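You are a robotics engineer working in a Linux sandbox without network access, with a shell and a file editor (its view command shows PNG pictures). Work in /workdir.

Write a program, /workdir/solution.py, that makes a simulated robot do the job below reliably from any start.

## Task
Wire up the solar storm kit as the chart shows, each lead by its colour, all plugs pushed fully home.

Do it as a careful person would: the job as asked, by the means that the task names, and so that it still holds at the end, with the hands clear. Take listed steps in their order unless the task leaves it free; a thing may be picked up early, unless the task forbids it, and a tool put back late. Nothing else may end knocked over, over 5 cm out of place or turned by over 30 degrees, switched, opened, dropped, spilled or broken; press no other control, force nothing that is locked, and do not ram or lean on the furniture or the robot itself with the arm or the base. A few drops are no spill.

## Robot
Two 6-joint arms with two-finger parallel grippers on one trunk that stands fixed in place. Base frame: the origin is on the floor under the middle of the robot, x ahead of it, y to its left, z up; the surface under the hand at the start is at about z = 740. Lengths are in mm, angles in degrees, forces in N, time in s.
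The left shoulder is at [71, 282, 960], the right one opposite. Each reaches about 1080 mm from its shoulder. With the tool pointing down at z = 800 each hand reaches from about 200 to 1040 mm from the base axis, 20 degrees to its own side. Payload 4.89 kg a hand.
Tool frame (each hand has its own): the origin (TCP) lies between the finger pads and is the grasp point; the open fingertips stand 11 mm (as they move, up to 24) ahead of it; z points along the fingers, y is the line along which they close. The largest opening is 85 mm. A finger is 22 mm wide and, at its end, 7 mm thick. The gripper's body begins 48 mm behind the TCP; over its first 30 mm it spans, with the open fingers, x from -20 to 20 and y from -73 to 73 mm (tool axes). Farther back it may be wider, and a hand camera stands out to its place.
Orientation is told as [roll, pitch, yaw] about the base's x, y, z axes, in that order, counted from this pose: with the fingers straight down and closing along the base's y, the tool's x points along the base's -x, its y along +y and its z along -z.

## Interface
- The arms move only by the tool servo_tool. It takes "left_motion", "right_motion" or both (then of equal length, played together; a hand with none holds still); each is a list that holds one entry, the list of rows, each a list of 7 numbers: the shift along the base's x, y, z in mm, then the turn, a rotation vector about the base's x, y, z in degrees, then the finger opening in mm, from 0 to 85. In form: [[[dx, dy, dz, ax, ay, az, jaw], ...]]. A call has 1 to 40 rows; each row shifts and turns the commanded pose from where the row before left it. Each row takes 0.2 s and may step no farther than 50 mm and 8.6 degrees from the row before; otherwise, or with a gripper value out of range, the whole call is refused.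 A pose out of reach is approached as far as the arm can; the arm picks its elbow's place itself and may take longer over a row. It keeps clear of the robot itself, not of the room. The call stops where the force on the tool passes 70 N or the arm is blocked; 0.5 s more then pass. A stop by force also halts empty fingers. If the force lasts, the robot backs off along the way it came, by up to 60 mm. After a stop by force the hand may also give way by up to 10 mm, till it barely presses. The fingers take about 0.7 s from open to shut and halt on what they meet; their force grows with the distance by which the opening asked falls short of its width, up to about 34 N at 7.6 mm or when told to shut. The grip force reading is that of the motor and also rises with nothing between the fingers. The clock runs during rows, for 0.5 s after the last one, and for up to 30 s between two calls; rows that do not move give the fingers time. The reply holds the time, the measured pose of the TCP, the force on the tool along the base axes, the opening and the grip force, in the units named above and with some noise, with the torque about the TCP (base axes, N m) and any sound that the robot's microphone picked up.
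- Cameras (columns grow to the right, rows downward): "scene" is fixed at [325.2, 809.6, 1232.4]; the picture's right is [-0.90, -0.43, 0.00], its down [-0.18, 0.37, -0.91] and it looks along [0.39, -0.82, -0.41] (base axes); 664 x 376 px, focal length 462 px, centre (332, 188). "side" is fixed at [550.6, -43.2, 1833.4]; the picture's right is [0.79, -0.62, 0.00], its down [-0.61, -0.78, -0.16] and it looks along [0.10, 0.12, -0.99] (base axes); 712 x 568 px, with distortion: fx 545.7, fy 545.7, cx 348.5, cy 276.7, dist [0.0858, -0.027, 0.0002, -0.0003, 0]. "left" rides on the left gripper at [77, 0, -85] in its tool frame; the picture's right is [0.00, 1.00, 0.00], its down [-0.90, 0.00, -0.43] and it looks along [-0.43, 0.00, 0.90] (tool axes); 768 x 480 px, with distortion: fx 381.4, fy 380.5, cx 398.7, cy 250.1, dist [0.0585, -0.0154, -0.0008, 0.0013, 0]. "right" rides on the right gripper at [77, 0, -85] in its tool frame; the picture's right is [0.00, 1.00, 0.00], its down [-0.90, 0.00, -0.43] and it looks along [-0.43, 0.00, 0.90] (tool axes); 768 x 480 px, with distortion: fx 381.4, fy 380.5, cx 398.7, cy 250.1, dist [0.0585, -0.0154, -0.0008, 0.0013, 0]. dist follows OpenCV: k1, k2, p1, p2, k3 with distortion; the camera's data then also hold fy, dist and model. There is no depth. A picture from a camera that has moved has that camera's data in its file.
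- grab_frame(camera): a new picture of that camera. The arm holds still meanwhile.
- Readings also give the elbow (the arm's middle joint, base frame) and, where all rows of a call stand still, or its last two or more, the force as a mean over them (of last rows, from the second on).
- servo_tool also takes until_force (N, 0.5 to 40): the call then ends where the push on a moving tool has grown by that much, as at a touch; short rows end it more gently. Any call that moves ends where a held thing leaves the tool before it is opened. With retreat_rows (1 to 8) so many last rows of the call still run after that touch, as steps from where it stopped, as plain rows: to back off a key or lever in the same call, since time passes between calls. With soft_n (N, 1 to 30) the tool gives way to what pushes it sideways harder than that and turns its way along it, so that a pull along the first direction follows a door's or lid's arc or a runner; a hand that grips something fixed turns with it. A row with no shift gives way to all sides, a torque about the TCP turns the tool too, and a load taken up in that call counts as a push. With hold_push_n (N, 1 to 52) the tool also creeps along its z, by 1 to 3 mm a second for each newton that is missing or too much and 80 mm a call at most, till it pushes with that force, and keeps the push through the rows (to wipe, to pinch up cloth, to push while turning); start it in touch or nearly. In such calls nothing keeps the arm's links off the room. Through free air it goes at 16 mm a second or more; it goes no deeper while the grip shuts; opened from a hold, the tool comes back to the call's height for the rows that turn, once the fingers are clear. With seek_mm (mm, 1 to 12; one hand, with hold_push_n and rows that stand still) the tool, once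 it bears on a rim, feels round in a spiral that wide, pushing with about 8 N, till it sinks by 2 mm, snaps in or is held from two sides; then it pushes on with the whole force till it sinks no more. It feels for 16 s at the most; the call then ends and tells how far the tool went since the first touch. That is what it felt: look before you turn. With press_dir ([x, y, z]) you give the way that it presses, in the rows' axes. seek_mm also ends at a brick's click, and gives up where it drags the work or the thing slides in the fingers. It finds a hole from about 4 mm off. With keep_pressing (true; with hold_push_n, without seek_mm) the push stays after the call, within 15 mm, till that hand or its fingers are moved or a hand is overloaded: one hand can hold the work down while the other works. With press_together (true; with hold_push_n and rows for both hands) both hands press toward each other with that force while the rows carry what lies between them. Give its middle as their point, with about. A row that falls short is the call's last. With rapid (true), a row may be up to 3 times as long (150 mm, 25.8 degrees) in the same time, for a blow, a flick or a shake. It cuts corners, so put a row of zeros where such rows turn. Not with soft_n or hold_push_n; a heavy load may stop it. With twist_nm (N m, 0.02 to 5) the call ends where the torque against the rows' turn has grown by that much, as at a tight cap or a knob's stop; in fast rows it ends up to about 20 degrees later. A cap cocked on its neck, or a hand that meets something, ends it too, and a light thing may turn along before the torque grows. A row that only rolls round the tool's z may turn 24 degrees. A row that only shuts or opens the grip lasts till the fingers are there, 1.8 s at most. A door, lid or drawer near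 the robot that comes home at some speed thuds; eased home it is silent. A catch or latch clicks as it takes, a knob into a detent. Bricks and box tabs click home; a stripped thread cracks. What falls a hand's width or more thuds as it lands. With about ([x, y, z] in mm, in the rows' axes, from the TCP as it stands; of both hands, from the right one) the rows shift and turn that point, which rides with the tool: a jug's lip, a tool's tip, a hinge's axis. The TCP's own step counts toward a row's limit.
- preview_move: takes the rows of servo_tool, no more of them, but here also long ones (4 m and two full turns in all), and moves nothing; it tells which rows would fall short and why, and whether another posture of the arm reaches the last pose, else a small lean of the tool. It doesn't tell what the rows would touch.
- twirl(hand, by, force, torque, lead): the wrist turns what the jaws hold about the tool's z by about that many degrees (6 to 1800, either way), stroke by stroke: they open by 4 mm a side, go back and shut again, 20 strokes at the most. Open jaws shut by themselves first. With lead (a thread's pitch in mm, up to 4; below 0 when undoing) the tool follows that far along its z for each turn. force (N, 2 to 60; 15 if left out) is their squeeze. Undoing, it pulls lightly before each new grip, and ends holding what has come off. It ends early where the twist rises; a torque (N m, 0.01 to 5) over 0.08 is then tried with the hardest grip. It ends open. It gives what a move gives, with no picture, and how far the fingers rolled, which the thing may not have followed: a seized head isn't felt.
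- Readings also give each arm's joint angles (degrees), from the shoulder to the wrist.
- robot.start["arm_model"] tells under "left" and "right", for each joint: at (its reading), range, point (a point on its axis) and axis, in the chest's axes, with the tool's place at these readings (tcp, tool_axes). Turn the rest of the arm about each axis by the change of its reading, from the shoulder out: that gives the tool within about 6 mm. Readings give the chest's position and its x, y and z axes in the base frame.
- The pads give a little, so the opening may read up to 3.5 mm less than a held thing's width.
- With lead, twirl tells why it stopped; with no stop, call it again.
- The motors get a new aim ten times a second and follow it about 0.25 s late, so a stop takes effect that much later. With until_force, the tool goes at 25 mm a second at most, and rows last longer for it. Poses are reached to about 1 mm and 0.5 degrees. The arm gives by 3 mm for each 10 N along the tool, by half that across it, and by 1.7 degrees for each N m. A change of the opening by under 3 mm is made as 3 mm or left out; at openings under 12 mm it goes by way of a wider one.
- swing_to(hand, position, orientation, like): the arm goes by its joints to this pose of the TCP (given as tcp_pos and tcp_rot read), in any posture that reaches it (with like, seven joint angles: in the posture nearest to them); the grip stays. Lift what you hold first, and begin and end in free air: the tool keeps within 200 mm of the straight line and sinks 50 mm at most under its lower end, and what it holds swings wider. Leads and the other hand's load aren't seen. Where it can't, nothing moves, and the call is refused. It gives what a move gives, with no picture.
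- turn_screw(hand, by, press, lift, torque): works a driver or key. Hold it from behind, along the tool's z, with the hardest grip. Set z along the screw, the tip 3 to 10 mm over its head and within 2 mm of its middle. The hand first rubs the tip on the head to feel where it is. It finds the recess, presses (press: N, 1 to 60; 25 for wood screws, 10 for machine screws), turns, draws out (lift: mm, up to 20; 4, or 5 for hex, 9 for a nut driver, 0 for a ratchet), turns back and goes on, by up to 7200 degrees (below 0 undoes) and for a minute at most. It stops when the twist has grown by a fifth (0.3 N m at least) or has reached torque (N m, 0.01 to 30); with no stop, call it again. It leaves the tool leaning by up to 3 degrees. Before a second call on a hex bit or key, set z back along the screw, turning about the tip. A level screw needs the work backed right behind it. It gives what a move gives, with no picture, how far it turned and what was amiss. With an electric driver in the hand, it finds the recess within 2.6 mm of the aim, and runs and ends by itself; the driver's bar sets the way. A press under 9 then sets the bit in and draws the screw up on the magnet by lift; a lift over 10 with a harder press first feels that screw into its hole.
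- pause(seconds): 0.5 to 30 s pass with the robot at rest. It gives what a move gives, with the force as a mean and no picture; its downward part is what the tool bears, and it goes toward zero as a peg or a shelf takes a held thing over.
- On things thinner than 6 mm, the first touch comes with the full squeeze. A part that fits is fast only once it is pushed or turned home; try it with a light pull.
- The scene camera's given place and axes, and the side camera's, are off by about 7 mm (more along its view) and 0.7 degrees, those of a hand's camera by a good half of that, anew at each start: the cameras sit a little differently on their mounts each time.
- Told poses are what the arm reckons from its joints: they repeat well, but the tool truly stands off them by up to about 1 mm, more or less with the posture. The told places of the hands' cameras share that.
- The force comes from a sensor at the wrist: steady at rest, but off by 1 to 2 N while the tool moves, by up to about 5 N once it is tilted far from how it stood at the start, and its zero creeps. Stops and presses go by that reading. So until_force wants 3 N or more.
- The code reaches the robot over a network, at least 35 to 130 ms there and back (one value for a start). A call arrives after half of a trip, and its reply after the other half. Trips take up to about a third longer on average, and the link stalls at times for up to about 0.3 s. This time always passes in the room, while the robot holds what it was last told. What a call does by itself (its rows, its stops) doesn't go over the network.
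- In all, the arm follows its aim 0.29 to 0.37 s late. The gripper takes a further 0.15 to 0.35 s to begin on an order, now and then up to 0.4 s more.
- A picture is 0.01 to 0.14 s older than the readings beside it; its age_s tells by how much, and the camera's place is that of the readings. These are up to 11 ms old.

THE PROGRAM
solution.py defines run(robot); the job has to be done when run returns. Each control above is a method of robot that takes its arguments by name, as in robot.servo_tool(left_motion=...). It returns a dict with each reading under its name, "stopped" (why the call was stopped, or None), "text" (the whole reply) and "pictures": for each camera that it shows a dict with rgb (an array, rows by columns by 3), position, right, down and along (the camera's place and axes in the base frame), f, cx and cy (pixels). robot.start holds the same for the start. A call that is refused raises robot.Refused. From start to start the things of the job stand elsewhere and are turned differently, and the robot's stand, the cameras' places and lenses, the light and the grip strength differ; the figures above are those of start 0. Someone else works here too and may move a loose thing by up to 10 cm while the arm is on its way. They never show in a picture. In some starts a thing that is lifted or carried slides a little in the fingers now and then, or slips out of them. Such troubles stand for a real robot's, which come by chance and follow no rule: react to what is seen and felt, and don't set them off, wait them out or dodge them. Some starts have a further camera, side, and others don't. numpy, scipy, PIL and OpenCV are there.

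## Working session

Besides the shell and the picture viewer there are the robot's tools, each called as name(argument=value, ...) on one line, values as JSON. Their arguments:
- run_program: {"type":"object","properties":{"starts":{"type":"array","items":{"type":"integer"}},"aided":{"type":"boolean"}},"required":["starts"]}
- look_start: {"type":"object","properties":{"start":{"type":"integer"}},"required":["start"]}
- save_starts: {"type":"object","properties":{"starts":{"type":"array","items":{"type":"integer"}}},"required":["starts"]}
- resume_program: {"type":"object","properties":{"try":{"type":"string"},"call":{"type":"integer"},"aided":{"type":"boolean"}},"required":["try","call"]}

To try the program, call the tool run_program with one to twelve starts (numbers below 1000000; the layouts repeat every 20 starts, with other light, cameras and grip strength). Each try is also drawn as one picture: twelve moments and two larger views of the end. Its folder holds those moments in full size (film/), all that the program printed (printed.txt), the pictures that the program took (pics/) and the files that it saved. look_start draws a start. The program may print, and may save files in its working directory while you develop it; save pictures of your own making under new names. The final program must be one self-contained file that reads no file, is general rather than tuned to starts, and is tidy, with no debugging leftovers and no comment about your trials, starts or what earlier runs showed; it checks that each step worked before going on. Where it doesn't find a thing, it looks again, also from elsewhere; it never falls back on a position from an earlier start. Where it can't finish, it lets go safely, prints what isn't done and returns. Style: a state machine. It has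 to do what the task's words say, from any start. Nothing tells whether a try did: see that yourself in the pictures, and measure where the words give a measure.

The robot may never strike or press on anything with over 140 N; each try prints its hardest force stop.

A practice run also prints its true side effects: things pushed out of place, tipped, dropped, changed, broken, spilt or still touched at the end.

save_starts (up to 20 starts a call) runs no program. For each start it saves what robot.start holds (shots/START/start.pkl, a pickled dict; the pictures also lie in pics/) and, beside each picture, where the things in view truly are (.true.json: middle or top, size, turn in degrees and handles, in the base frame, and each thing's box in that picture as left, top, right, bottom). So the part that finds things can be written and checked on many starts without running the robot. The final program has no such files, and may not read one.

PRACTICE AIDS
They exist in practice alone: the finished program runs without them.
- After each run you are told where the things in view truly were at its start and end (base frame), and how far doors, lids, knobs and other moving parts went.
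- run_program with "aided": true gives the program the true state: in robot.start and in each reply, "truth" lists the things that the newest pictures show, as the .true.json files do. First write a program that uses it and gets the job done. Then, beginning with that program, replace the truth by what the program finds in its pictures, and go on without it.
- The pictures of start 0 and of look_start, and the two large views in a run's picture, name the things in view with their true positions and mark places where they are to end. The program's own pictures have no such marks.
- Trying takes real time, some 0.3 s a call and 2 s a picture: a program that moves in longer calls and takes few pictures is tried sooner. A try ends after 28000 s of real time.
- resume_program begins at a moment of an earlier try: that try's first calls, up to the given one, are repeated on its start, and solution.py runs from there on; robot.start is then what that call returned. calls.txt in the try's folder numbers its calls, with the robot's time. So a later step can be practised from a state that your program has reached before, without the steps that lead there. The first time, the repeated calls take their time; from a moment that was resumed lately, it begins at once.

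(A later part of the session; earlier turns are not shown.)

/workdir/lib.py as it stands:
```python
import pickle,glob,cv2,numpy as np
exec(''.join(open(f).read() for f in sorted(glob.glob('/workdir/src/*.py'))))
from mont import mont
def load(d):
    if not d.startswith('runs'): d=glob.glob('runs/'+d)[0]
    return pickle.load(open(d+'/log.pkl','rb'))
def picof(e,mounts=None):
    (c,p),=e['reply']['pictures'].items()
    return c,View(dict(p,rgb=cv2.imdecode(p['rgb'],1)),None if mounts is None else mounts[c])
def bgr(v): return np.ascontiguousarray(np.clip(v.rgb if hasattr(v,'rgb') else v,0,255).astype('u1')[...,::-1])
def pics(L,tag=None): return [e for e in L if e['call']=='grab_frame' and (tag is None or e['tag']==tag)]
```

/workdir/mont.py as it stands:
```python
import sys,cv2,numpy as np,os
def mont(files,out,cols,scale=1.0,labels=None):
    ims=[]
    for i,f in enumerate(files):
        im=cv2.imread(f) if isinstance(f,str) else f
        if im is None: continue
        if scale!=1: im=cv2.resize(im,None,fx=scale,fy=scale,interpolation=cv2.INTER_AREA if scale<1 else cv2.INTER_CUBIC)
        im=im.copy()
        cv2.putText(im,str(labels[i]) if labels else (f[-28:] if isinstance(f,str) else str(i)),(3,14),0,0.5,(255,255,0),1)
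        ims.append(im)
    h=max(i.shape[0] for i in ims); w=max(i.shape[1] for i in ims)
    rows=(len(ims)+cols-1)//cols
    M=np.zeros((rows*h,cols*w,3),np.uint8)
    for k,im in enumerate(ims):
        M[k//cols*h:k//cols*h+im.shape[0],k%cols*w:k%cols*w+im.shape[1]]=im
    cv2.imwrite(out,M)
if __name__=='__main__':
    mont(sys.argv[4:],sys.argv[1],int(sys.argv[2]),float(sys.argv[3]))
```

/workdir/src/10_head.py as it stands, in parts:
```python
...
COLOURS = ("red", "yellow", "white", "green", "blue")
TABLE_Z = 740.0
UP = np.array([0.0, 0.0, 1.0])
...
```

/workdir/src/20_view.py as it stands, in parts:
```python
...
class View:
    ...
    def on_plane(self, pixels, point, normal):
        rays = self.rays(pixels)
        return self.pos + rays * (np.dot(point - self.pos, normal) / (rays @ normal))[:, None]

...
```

run_program(starts=[0,4,16,6], aided=true)

```text
start 0: the program ran to its end; ended at 69 s after 42 calls; force stops 0; side effects: none; picture: runs/009_start0/film.png
truly, at the start (base frame, mm): red lead middle [515.0, 213.0, 741.0]; red plug middle [581.0, 324.0, 747.0], turned -53.0 degrees; red plug middle [635.0, 231.0, 747.0], turned -55.0 degrees; yellow lead middle [585.0, 140.0, 744.0]; yellow plug middle [709.0, 163.0, 746.0], turned -105.0 degrees; yellow plug middle [682.0, 62.0, 746.0], turned -105.0 degrees; white lead middle [593.0, 80.0, 744.0]; white plug middle [715.0, 102.0, 746.0], turned -104.0 degrees; white plug middle [690.0, 1.0, 746.0], turned -104.0 degrees; green lead middle [588.0, -117.0, 743.0]; green plug middle [708.0, -84.0, 746.0], turned -99.0 degrees; green plug middle [692.0, -186.0, 746.0], turned -99.0 degrees; blue lead middle [638.0, -275.0, 743.0]; blue plug middle [761.0, -260.0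, 746.0], turned -107.0 degrees; blue plug middle [730.0, -359.0, 746.0], turned -107.0 degrees
truly, at the end (base frame, mm): red lead middle [498.0, 223.0, 735.0]; red plug middle [581.0, 323.0, 747.0], turned -53.0 degrees; red plug middle [615.0, 224.0, 748.0], turned -68.0 degrees; yellow lead middle [466.0, 153.0, 727.0]; yellow plug middle [570.0, 188.0, 746.0], turned -100.0 degrees; yellow plug middle [582.0, 97.0, 747.0], turned -99.0 degrees; white lead middle [558.0, 107.0, 743.0]; white plug middle [715.0, 102.0, 746.0], turned -103.0 degrees; white plug middle [584.0, -5.0, 746.0], turned -125.0 degrees; green lead middle [557.0, -100.0, 743.0]; green plug middle [708.0, -84.0, 746.0], turned -98.0 degrees; green plug middle [614.0, -192.0, 746.0], turned -107.0 degrees; blue lead middle [463.0, -256.0, 722.0]; blue plug middle [569.0, -207.0, 747.0], turned -96.0 degrees; blue plug middle [575.0, -316.0, 747.0], turned -96.0 degrees

start 4: the program ran to its end; ended at 89 s after 52 calls; force stops 0; side effects: none; picture: runs/009_start4/film.png
truly, at the start (base frame, mm): red lead middle [431.0, 397.0, 743.0]; red plug middle [525.0, 478.0, 746.0], turned -74.0 degrees; red plug middle [554.0, 379.0, 746.0], turned -74.0 degrees; yellow lead middle [413.0, 216.0, 743.0]; yellow plug middle [536.0, 233.0, 746.0], turned -107.0 degrees; yellow plug middle [507.0, 133.0, 746.0], turned -107.0 degrees; white lead middle [481.0, 83.0, 745.0]; white plug middle [581.0, 145.0, 746.0], turned -79.0 degrees; white plug middle [601.0, 43.0, 746.0], turned -79.0 degrees; green lead middle [492.0, 26.0, 743.0]; green plug middle [599.0, 90.0, 746.0], turned -84.0 degrees; green plug middle [611.0, -14.0, 746.0], turned -84.0 degrees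; blue lead middle [494.0, -103.0, 743.0]; blue plug middle [616.0, -130.0, 746.0], turned -127.0 degrees; blue plug middle [553.0, -213.0, 746.0], turned -127.0 degrees
truly, at the end (base frame, mm): red lead middle [379.0, 414.0, 742.0]; red plug middle [493.0, 480.0, 746.0], turned -76.0 degrees; red plug middle [491.0, 378.0, 746.0], turned -83.0 degrees; yellow lead middle [332.0, 228.0, 732.0]; yellow plug middle [440.0, 267.0, 747.0], turned -102.0 degrees; yellow plug middle [443.0, 147.0, 747.0], turned -109.0 degrees; white lead middle [410.0, 162.0, 744.0]; white plug middle [553.0, 145.0, 746.0], turned -105.0 degrees; white plug middle [436.0, 42.0, 747.0], turned -133.0 degrees; green lead middle [444.0, 45.0, 743.0]; green plug middle [596.0, 88.0, 746.0], turned -83.0 degrees; green plug middle [505.0, -44.0, 746.0], turned -103.0 degrees; blue lead middle [319.0, -69.0, 726.0]; blue plug middle [425.0, -37.0, 747.0], turned -106.0 degrees; blue plug middle [429.0, -143.0, 747.0], turned -106.0 degrees

start 16: the program ran to its end; ended at 89 s after 52 calls; force stops 0; side effects: none; picture: runs/009_start16/film.png
truly, at the start (base frame, mm): red lead middle [647.0, 490.0, 743.0]; red plug middle [762.0, 539.0, 746.0], turned -92.0 degrees; red plug middle [759.0, 435.0, 746.0], turned -92.0 degrees; yellow lead middle [587.0, 112.0, 743.0]; yellow plug middle [684.0, 191.0, 746.0], turned -75.0 degrees; yellow plug middle [710.0, 90.0, 746.0], turned -75.0 degrees; white lead middle [609.0, 69.0, 748.0]; white plug middle [714.0, 133.0, 746.0], turned -84.0 degrees; white plug middle [724.0, 29.0, 747.0], turned -84.0 degrees; green lead middle [579.0, -84.0, 743.0]; green plug middle [658.0, 13.0, 746.0], turned -64.0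 degrees; green plug middle [704.0, -80.0, 746.0], turned -64.0 degrees; blue lead middle [651.0, -258.0, 743.0]; blue plug middle [759.0, -197.0, 746.0], turned -85.0 degrees; blue plug middle [768.0, -300.0, 746.0], turned -85.0 degrees
truly, at the end (base frame, mm): red lead middle [526.0, 478.0, 742.0]; red plug middle [642.0, 549.0, 746.0], turned -74.0 degrees; red plug middle [635.0, 434.0, 746.0], turned -86.0 degrees; yellow lead middle [466.0, 103.0, 724.0]; yellow plug middle [568.0, 165.0, 747.0], turned -84.0 degrees; yellow plug middle [582.0, 70.0, 747.0], turned -81.0 degrees; white lead middle [553.0, 107.0, 746.0]; white plug middle [713.0, 133.0, 746.0], turned -87.0 degrees; white plug middle [595.0, 16.0, 746.0], turned -113.0 degrees; green lead middle [521.0, -33.0, 741.0]; green plug middle [656.0, 13.0, 746.0], turned -77.0 degrees; green plug middle [610.0, -81.0, 746.0], turned -86.0 degrees; blue lead middle [465.0, -258.0, 724.0]; blue plug middle [568.0, -196.0, 747.0], turned -86.0 degrees; blue plug middle [580.0, -302.0, 747.0], turned -86.0 degrees

start 6: the program ran to its end; ended at 90 s after 52 calls; force stops 0; side effects: none; picture: runs/009_start6/film.png
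truly, at the start (base frame, mm): red lead middle [516.0, 451.0, 743.0]; red plug middle [639.0, 473.0, 746.0], turned -104.0 degrees; red plug middle [613.0, 372.0, 746.0], turned -104.0 degrees; yellow lead middle [554.0, 261.0, 744.0]; yellow plug middle [676.0, 289.0, 746.0], turned -101.0 degrees; yellow plug middle [655.0, 187.0, 746.0], turned -101.0 degrees; white lead middle [552.0, 194.0, 743.0]; white plug middle [671.0, 231.0, 746.0], turned -97.0 degrees; white plug middle [658.0, 128.0, 746.0], turned -97.0 degrees; green lead middle [585.0, 43.0, 743.0]; green plug middle [705.0, 80.0, 746.0], turned -97.0 degrees; green plug middle [691.0, -23.0, 746.0], turned -97.0 degrees; blue lead middle [569.0, -186.0, 743.0]; blue plug middle [642.0, -85.0, 746.0], turned -61.0 degrees; blue plug middle [694.0, -176.0, 746.0], turned -61.0 degrees
truly, at the end (base frame, mm): red lead middle [472.0, 425.0, 741.0]; red plug middle [585.0, 474.0, 746.0], turned -94.0 degrees; red plug middle [585.0, 372.0, 746.0], turned -90.0 degrees; yellow lead middle [409.0, 284.0, 720.0]; yellow plug middle [520.0, 317.0, 747.0], turned -97.0 degrees; yellow plug middle [514.0, 224.0, 747.0], turned -100.0 degrees; white lead middle [508.0, 192.0, 743.0]; white plug middle [670.0, 229.0, 746.0], turned -86.0 degrees; white plug middle [553.0, 107.0, 746.0], turned -98.0 degrees; green lead middle [541.0, 54.0, 743.0]; green plug middle [703.0, 79.0, 746.0], turned -91.0 degrees; green plug middle [578.0, -52.0, 746.0], turned -118.0 degrees; blue lead middle [415.0, -208.0, 723.0]; blue plug middle [513.0, -135.0, 746.0], turned -78.0 degrees; blue plug middle [529.0, -230.0, 747.0], turned -74.0 degrees
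```

```bash
cd /workdir && cat > show2.py <<'E'
from lib import *
import sys
ims=[];lab=[]
for r in sys.argv[1].split(','):
    L=load(r); pre=sys.argv[2].split(',')
    for e in pics(L):
        if any(e['tag'].startswith(p) for p in pre):
            im=bgr(picof(e)[1]); ims.append(im[:int(sys.argv[5])] if len(sys.argv)>5 else im); lab.append(r[-7:]+' '+e['tag'])
mont(ims,'v/a.png',int(sys.argv[3]),float(sys.argv[4]),lab)
E
python show2.py 009_start4,009_start16,009_start6 top 4 0.64 400; grep -h "grip\|short" runs/009_start*/notes.txt | tr '\n' ';'
```

```text
 grip 3.7 [ 0.4 -0.5  2. ]; short [0.7 0.3 0.6] [-0.1 -0.5 -0.4]; grip 12.9; grip 12.9; grip 2.8 [-0.2  0.2  0.3]; short [-0.6  0.2  0.1] [-0.1  0.3 -0.4]; grip 12.7; grip 13.3; grip 1.6 [-0.1  0.   0.4]; short [-0.2  0.4  0.6] [ 1.1 -0.1 -0.1]; grip 13.3; grip 12.7; grip 2.9 [0.  0.  0.5]; short [-1.1  0.3 -0.2] [ 0.7  0.  -0.5]; grip 13.3; grip 12.7; grip 1.3 [ 0.5  0.4 -0.1]; short [14.1  0.1  0.8] [ 1.2  1.1 -0.3]; grip 12.7; grip 12.7; grip 2.1 [-0.5  0.3  0.4]; short [ 0.3 -0.4  0.4] [-0.2  0.4  0.2]; grip 13.3; grip 12.8; grip 3.2 [0.  0.4 0.3]; short [ 0.2  0.2 -0.1] [-0.2 -0.1 -0.1]; grip 12.8; grip 12.8; grip 2.4 [-0.3  0.   0.6]; short [ 0.4 -0.4 -0.1] [-0.1  0.  -0.3];
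```

View /workdir/v/a.png

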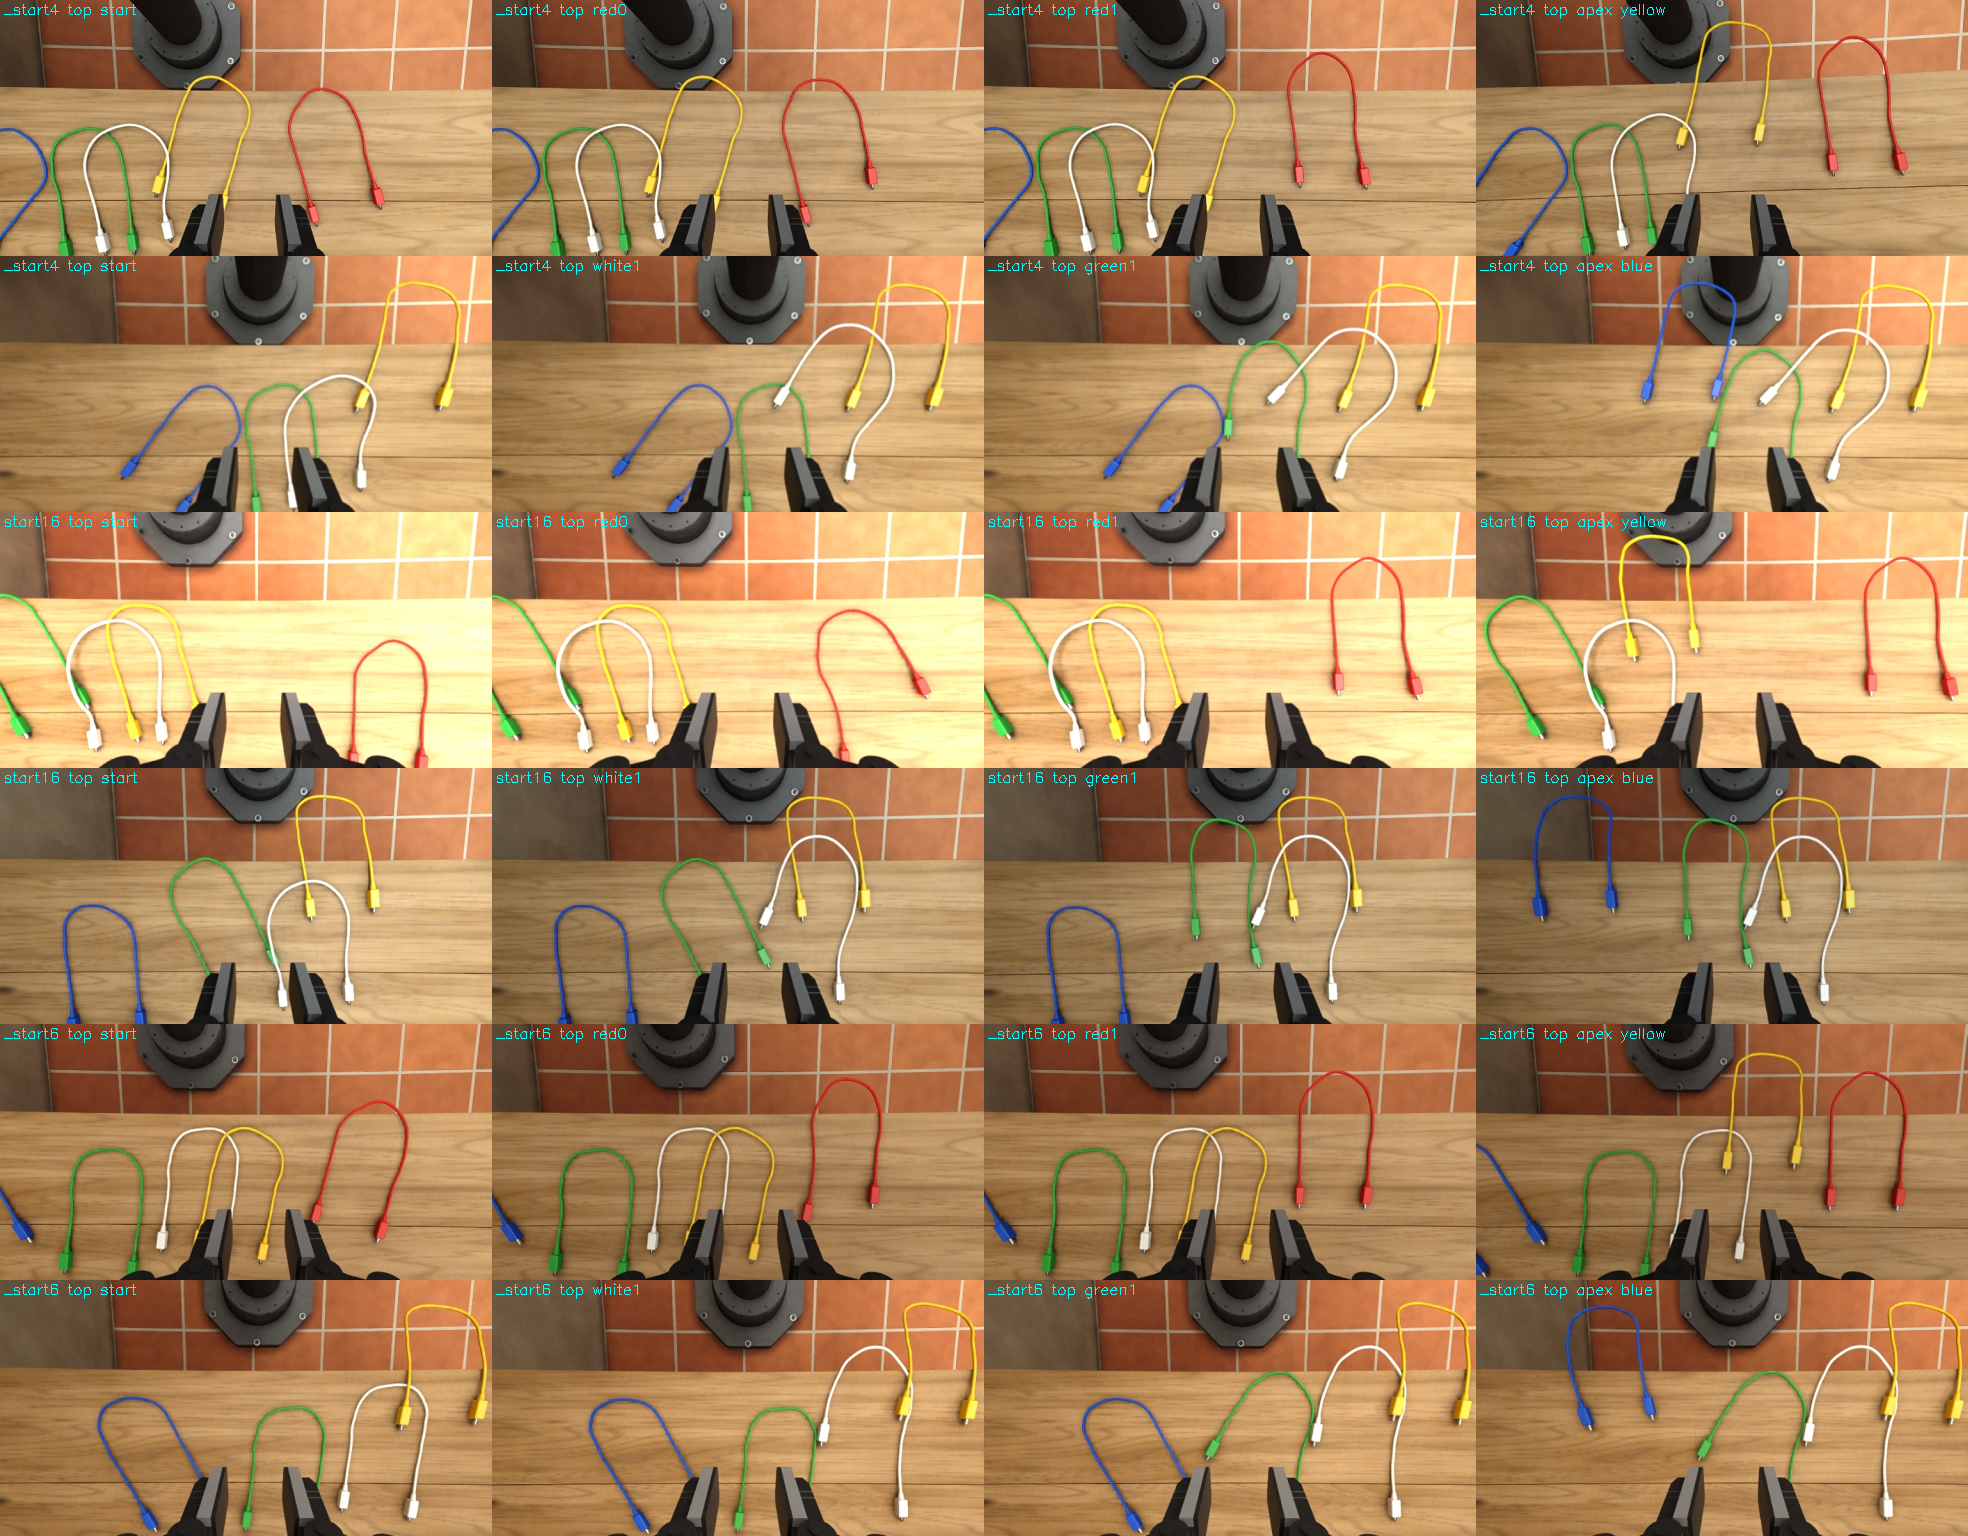

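```bash
cd /workdir && python - <<'E'
from lib import *
ims=[];lab=[]
for r in ('008_start0','008_start15','008_start16','008_start4'):
    L=load(r)
    for col in ('white','yellow','red','green','blue'):
        for e in pics(L,'hover '+col):
            ims.append(bgr(picof(e)[1])[110:370,270:530]); lab.append(r[4:]+' '+col)
mont(ims,'v/a.png',8,1,lab)
st=pickle.load(open('shots/0/start.pkl','rb'))
for j in st['arm_model']['left'] if isinstance(st['arm_model']['left'],list) else st['arm_model']['left'].items(): print(str(j)[:700])
E
```

```text
('at', [-4.77, -6.19, 0.0, 100.75, 94.43, 89.98, -4.68])
('range', [[-170.0, 170.0], [-95.0, 112.0], [0.0, 0.0], [2.0, 164.0], [-66.0, 273.0], [-170.0, 170.0], [-175.0, 175.0]])
('point', [[60.0, 420.0, 0.0], [71.5, 282.5, 0.0], [71.5, 282.5, 0.0], [14.9, 409.2, 422.5], [404.3, 441.7, 391.4], [414.9, 315.2, 391.4], [514.3, 323.4, 291.1]])
('axis', [[0.0, 0.0, -1.0], [-0.0832, 0.9965, 0.0], [0.0, 0.0, 0.0], [-0.0832, 0.9965, 0.0], [0.0832, -0.9965, 0.0], [0.9965, 0.0832, -0.0023], [0.0023, 0.0005, 1.0]])
('slides', [False, False, False, False, False, False, False])
('tcp', [514.0, 323.4, 149.1])
('tool_axes', [[-1.0, -0.0016, 0.0023], [-0.0016, 1.0, -0.0005], [-0.0023, -0.0005, -1.0]])
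```

View /workdir/v/a.png

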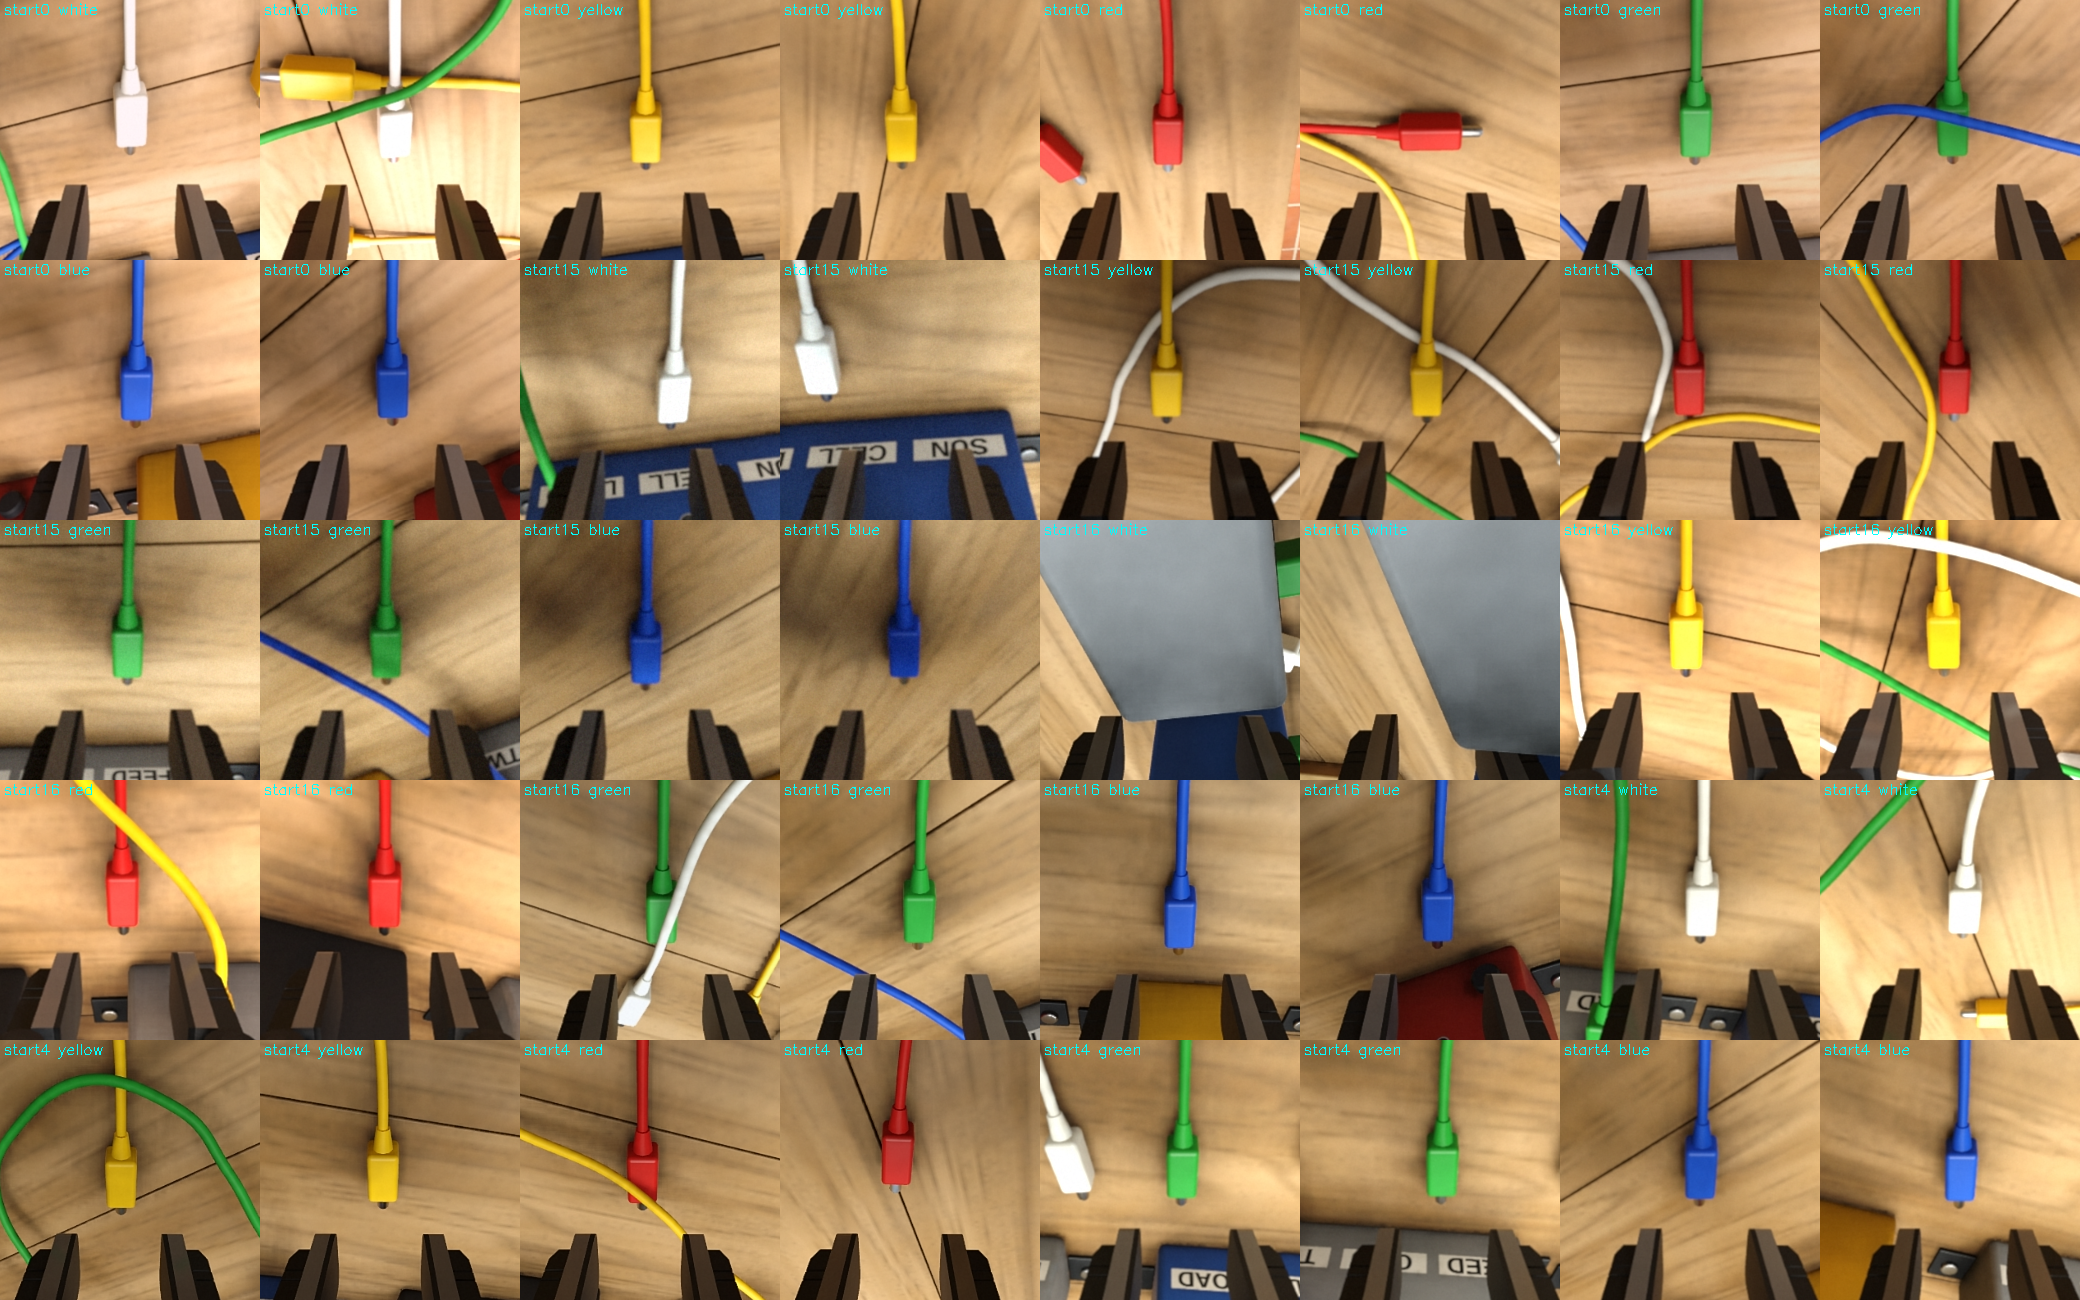

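```bash
cd /workdir && cat > src/40_colour.py <<'E'

# ---------------------------------------------------------------- the leads' colours

def ramp(value, low, high):
    return np.clip((value - low) / (high - low), 0, 1)


def colour_scores(view, face_x):
    """For each pixel and each of COLOURS, 0 to 1: how well it shows that colour against the wood near it."""
    tint = np.log(cv2.GaussianBlur(view.rgb, (0, 0), 0.6) + 8)
    height, width = tint.shape[:2]
    pixels = np.mgrid[2:height:4, 2:width:4][::-1].reshape(2, -1).T
    small = tint[2::4, 2::4]
    depth = face_x - view.on_plane(pixels, TABLE_Z * UP, UP)[:, 0].reshape(small.shape[:2])
    table = (depth > 5) & (depth < TABLE_DEPTH - 10)
    table &= small[..., 0] > np.percentile(small[table, 0], 70) - 0.7
    off = small - np.median(small[table], axis=0)
    wood = table & (abs(off[..., 0] - off[..., 1]) < 0.15) & (abs(off[..., 2] - off[..., 1]) < 0.25)
    spread = 18 * view.focal[0] / (view.pos[2] - TABLE_Z) / 4
    weight = cv2.GaussianBlur(wood.astype(np.float32), (0, 0), spread)[..., None]
    ground = (cv2.GaussianBlur(small * wood[..., None], (0, 0), spread) + 0.02 * np.median(small[wood], axis=0)) / (weight + 0.02)
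    red, green, blue = np.moveaxis(tint - cv2.resize(ground, (width, height)), -1, 0)
    warm, cool = red - green, blue - green
    return np.stack([ramp(warm + np.minimum(cool + 0.1, 0), 0.15, 0.55),
                     ramp(-cool - 2 * np.maximum(abs(warm) - 0.08, 0), 0.15, 0.5) * ramp(green, -0.7, -0.3),
                     ramp(cool, 0.04, 0.2) * ramp(blue, 0.08, 0.25) * ramp(red, -0.3, -0.1) * ramp(-warm, -0.08, 0.0),
                     ramp(-warm - 1.5 * np.maximum(cool, 0), 0.15, 0.55) * ramp(-red, 0.0, 0.2),
                     ramp(np.minimum(cool, -2 * warm), 0.3, 0.8) * ramp(-red, 0.1, 0.4)], -1)
E
sed -i 's/^TABLE_Z = 740.0/TABLE_Z = 740.0\nTABLE_DEPTH = 330.0  # from the devices'"'"' faces to the near edge/' src/10_head.py
cat >> lib.py <<'E'
PAL=np.array([(40,40,255),(0,230,255),(255,255,255),(40,220,40),(255,90,40)],float)
def paint(S): return np.clip(S@PAL,0,255).astype('u1')
def cal(r):
    import os
    d=glob.glob('runs/'+r)[0]
    if not os.path.exists(d+'/cal.pkl'): d=d.replace('009','008')
    return pickle.load(open(d+'/cal.pkl','rb'))
E
python - <<'E'
from lib import *
import time
for r in glob.glob('runs/006*')[:1]:
    print([(e['tag'],picof(e)[0],picof(e)[1].pos.round()) for e in pics(load(r))])
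ims=[];lab=[]
for r in ('008_start0','008_start15','008_start16','008_start4'):
    L=load(r); so,m=cal(r)
    for e in pics(L,'top')+pics(L,'top green'):
        v=picof(e,m)[1]; t=time.time(); S=colour_scores(v,so[3,0]); t=time.time()-t
        ims.append(np.vstack([bgr(v)[:370],paint(S)[:370]])); lab.append(r[4:])
print(t)
mont(ims,'v/a.png',4,0.66,lab)
E
```

```text
[('', 'left', array([ 460.,  222., 1102.])), ('', 'right', array([ 458., -219., 1103.])), ('chart', 'left', array([ 530.,   41., 1070.])), ('sock', 'right', array([ 612., -342.,  859.])), ('sock', 'right', array([ 572., -304.,  910.])), ('sock', 'right', array([ 602., -139.,  839.])), ('sock', 'right', array([592.,   0., 869.])), ('sock', 'left', array([593.,  53., 869.])), ('sock', 'left', array([603., 171., 840.])), ('sock', 'left', array([572., 286., 909.])), ('sock', 'left', array([613., 321., 860.]))]
0.016721487045288086
```

View /workdir/v/a.png

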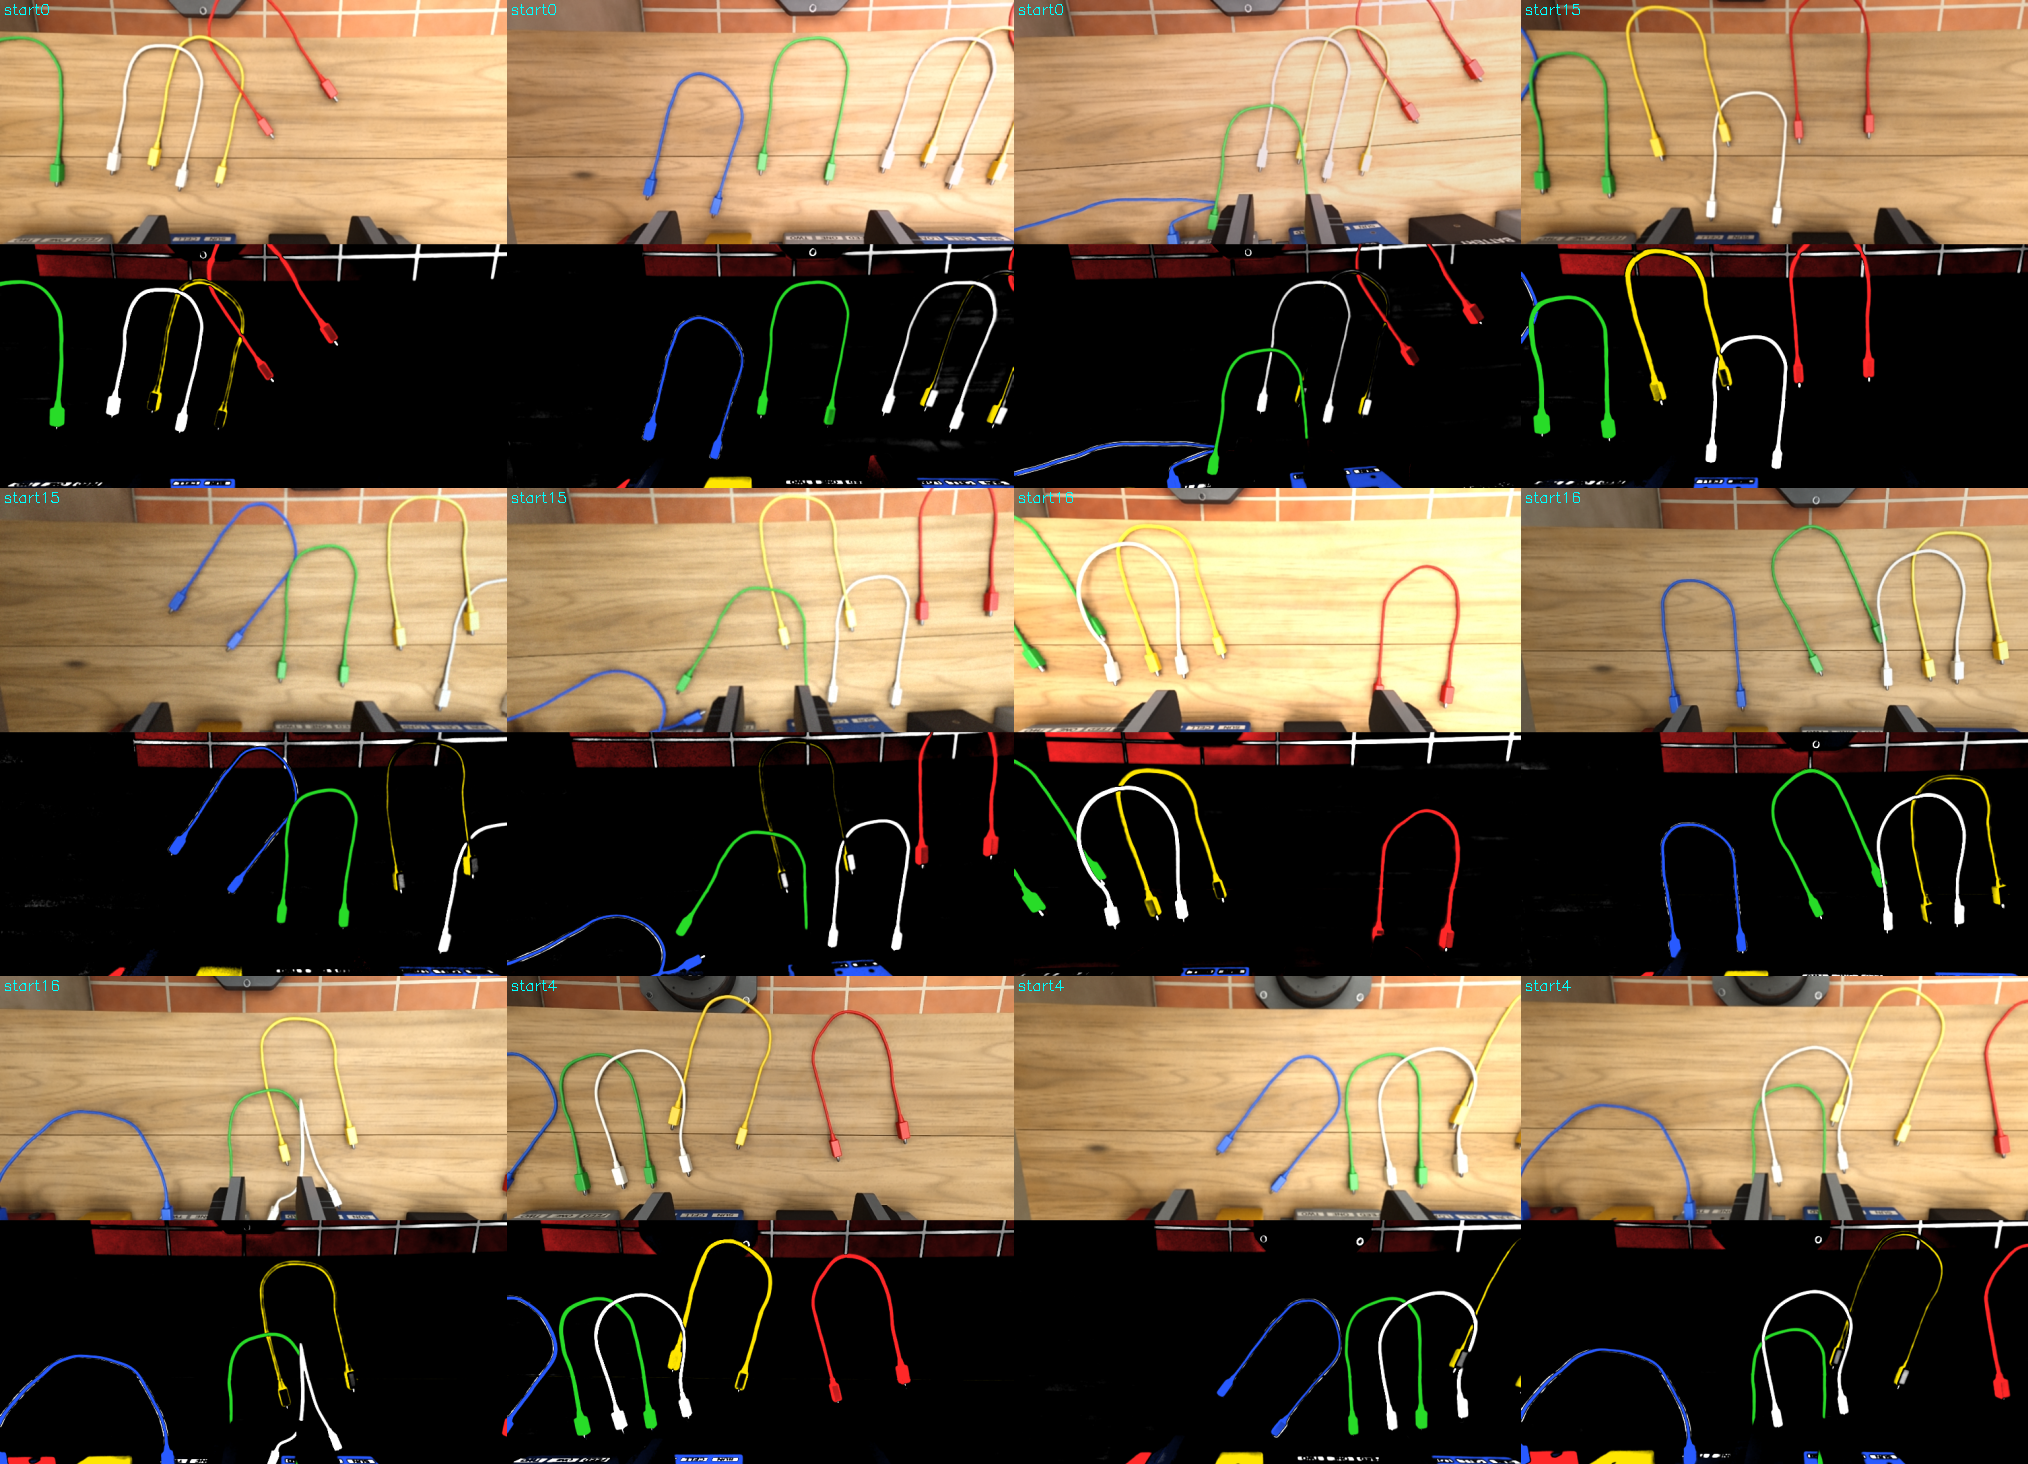

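```bash
cd /workdir && python - <<'E'
from lib import *
import time
ims=[];lab=[]
for r in sorted(glob.glob('runs/006*')):
    L=load(r); so,m=pickle.load(open(r+'/cal.pkl','rb'))[:2]
    for e in pics(L,''):
        v=picof(e,m)[1]; S=colour_scores(v,so[3,0])
        ims.append(np.vstack([bgr(v)[:290],paint(S)[:290]])); lab.append(r[-7:]+' d%d'%(so[3,0]-v.pos[0]))
mont(ims,'v/a.png',4,0.66,lab)
E
```

```text
(no output)
```

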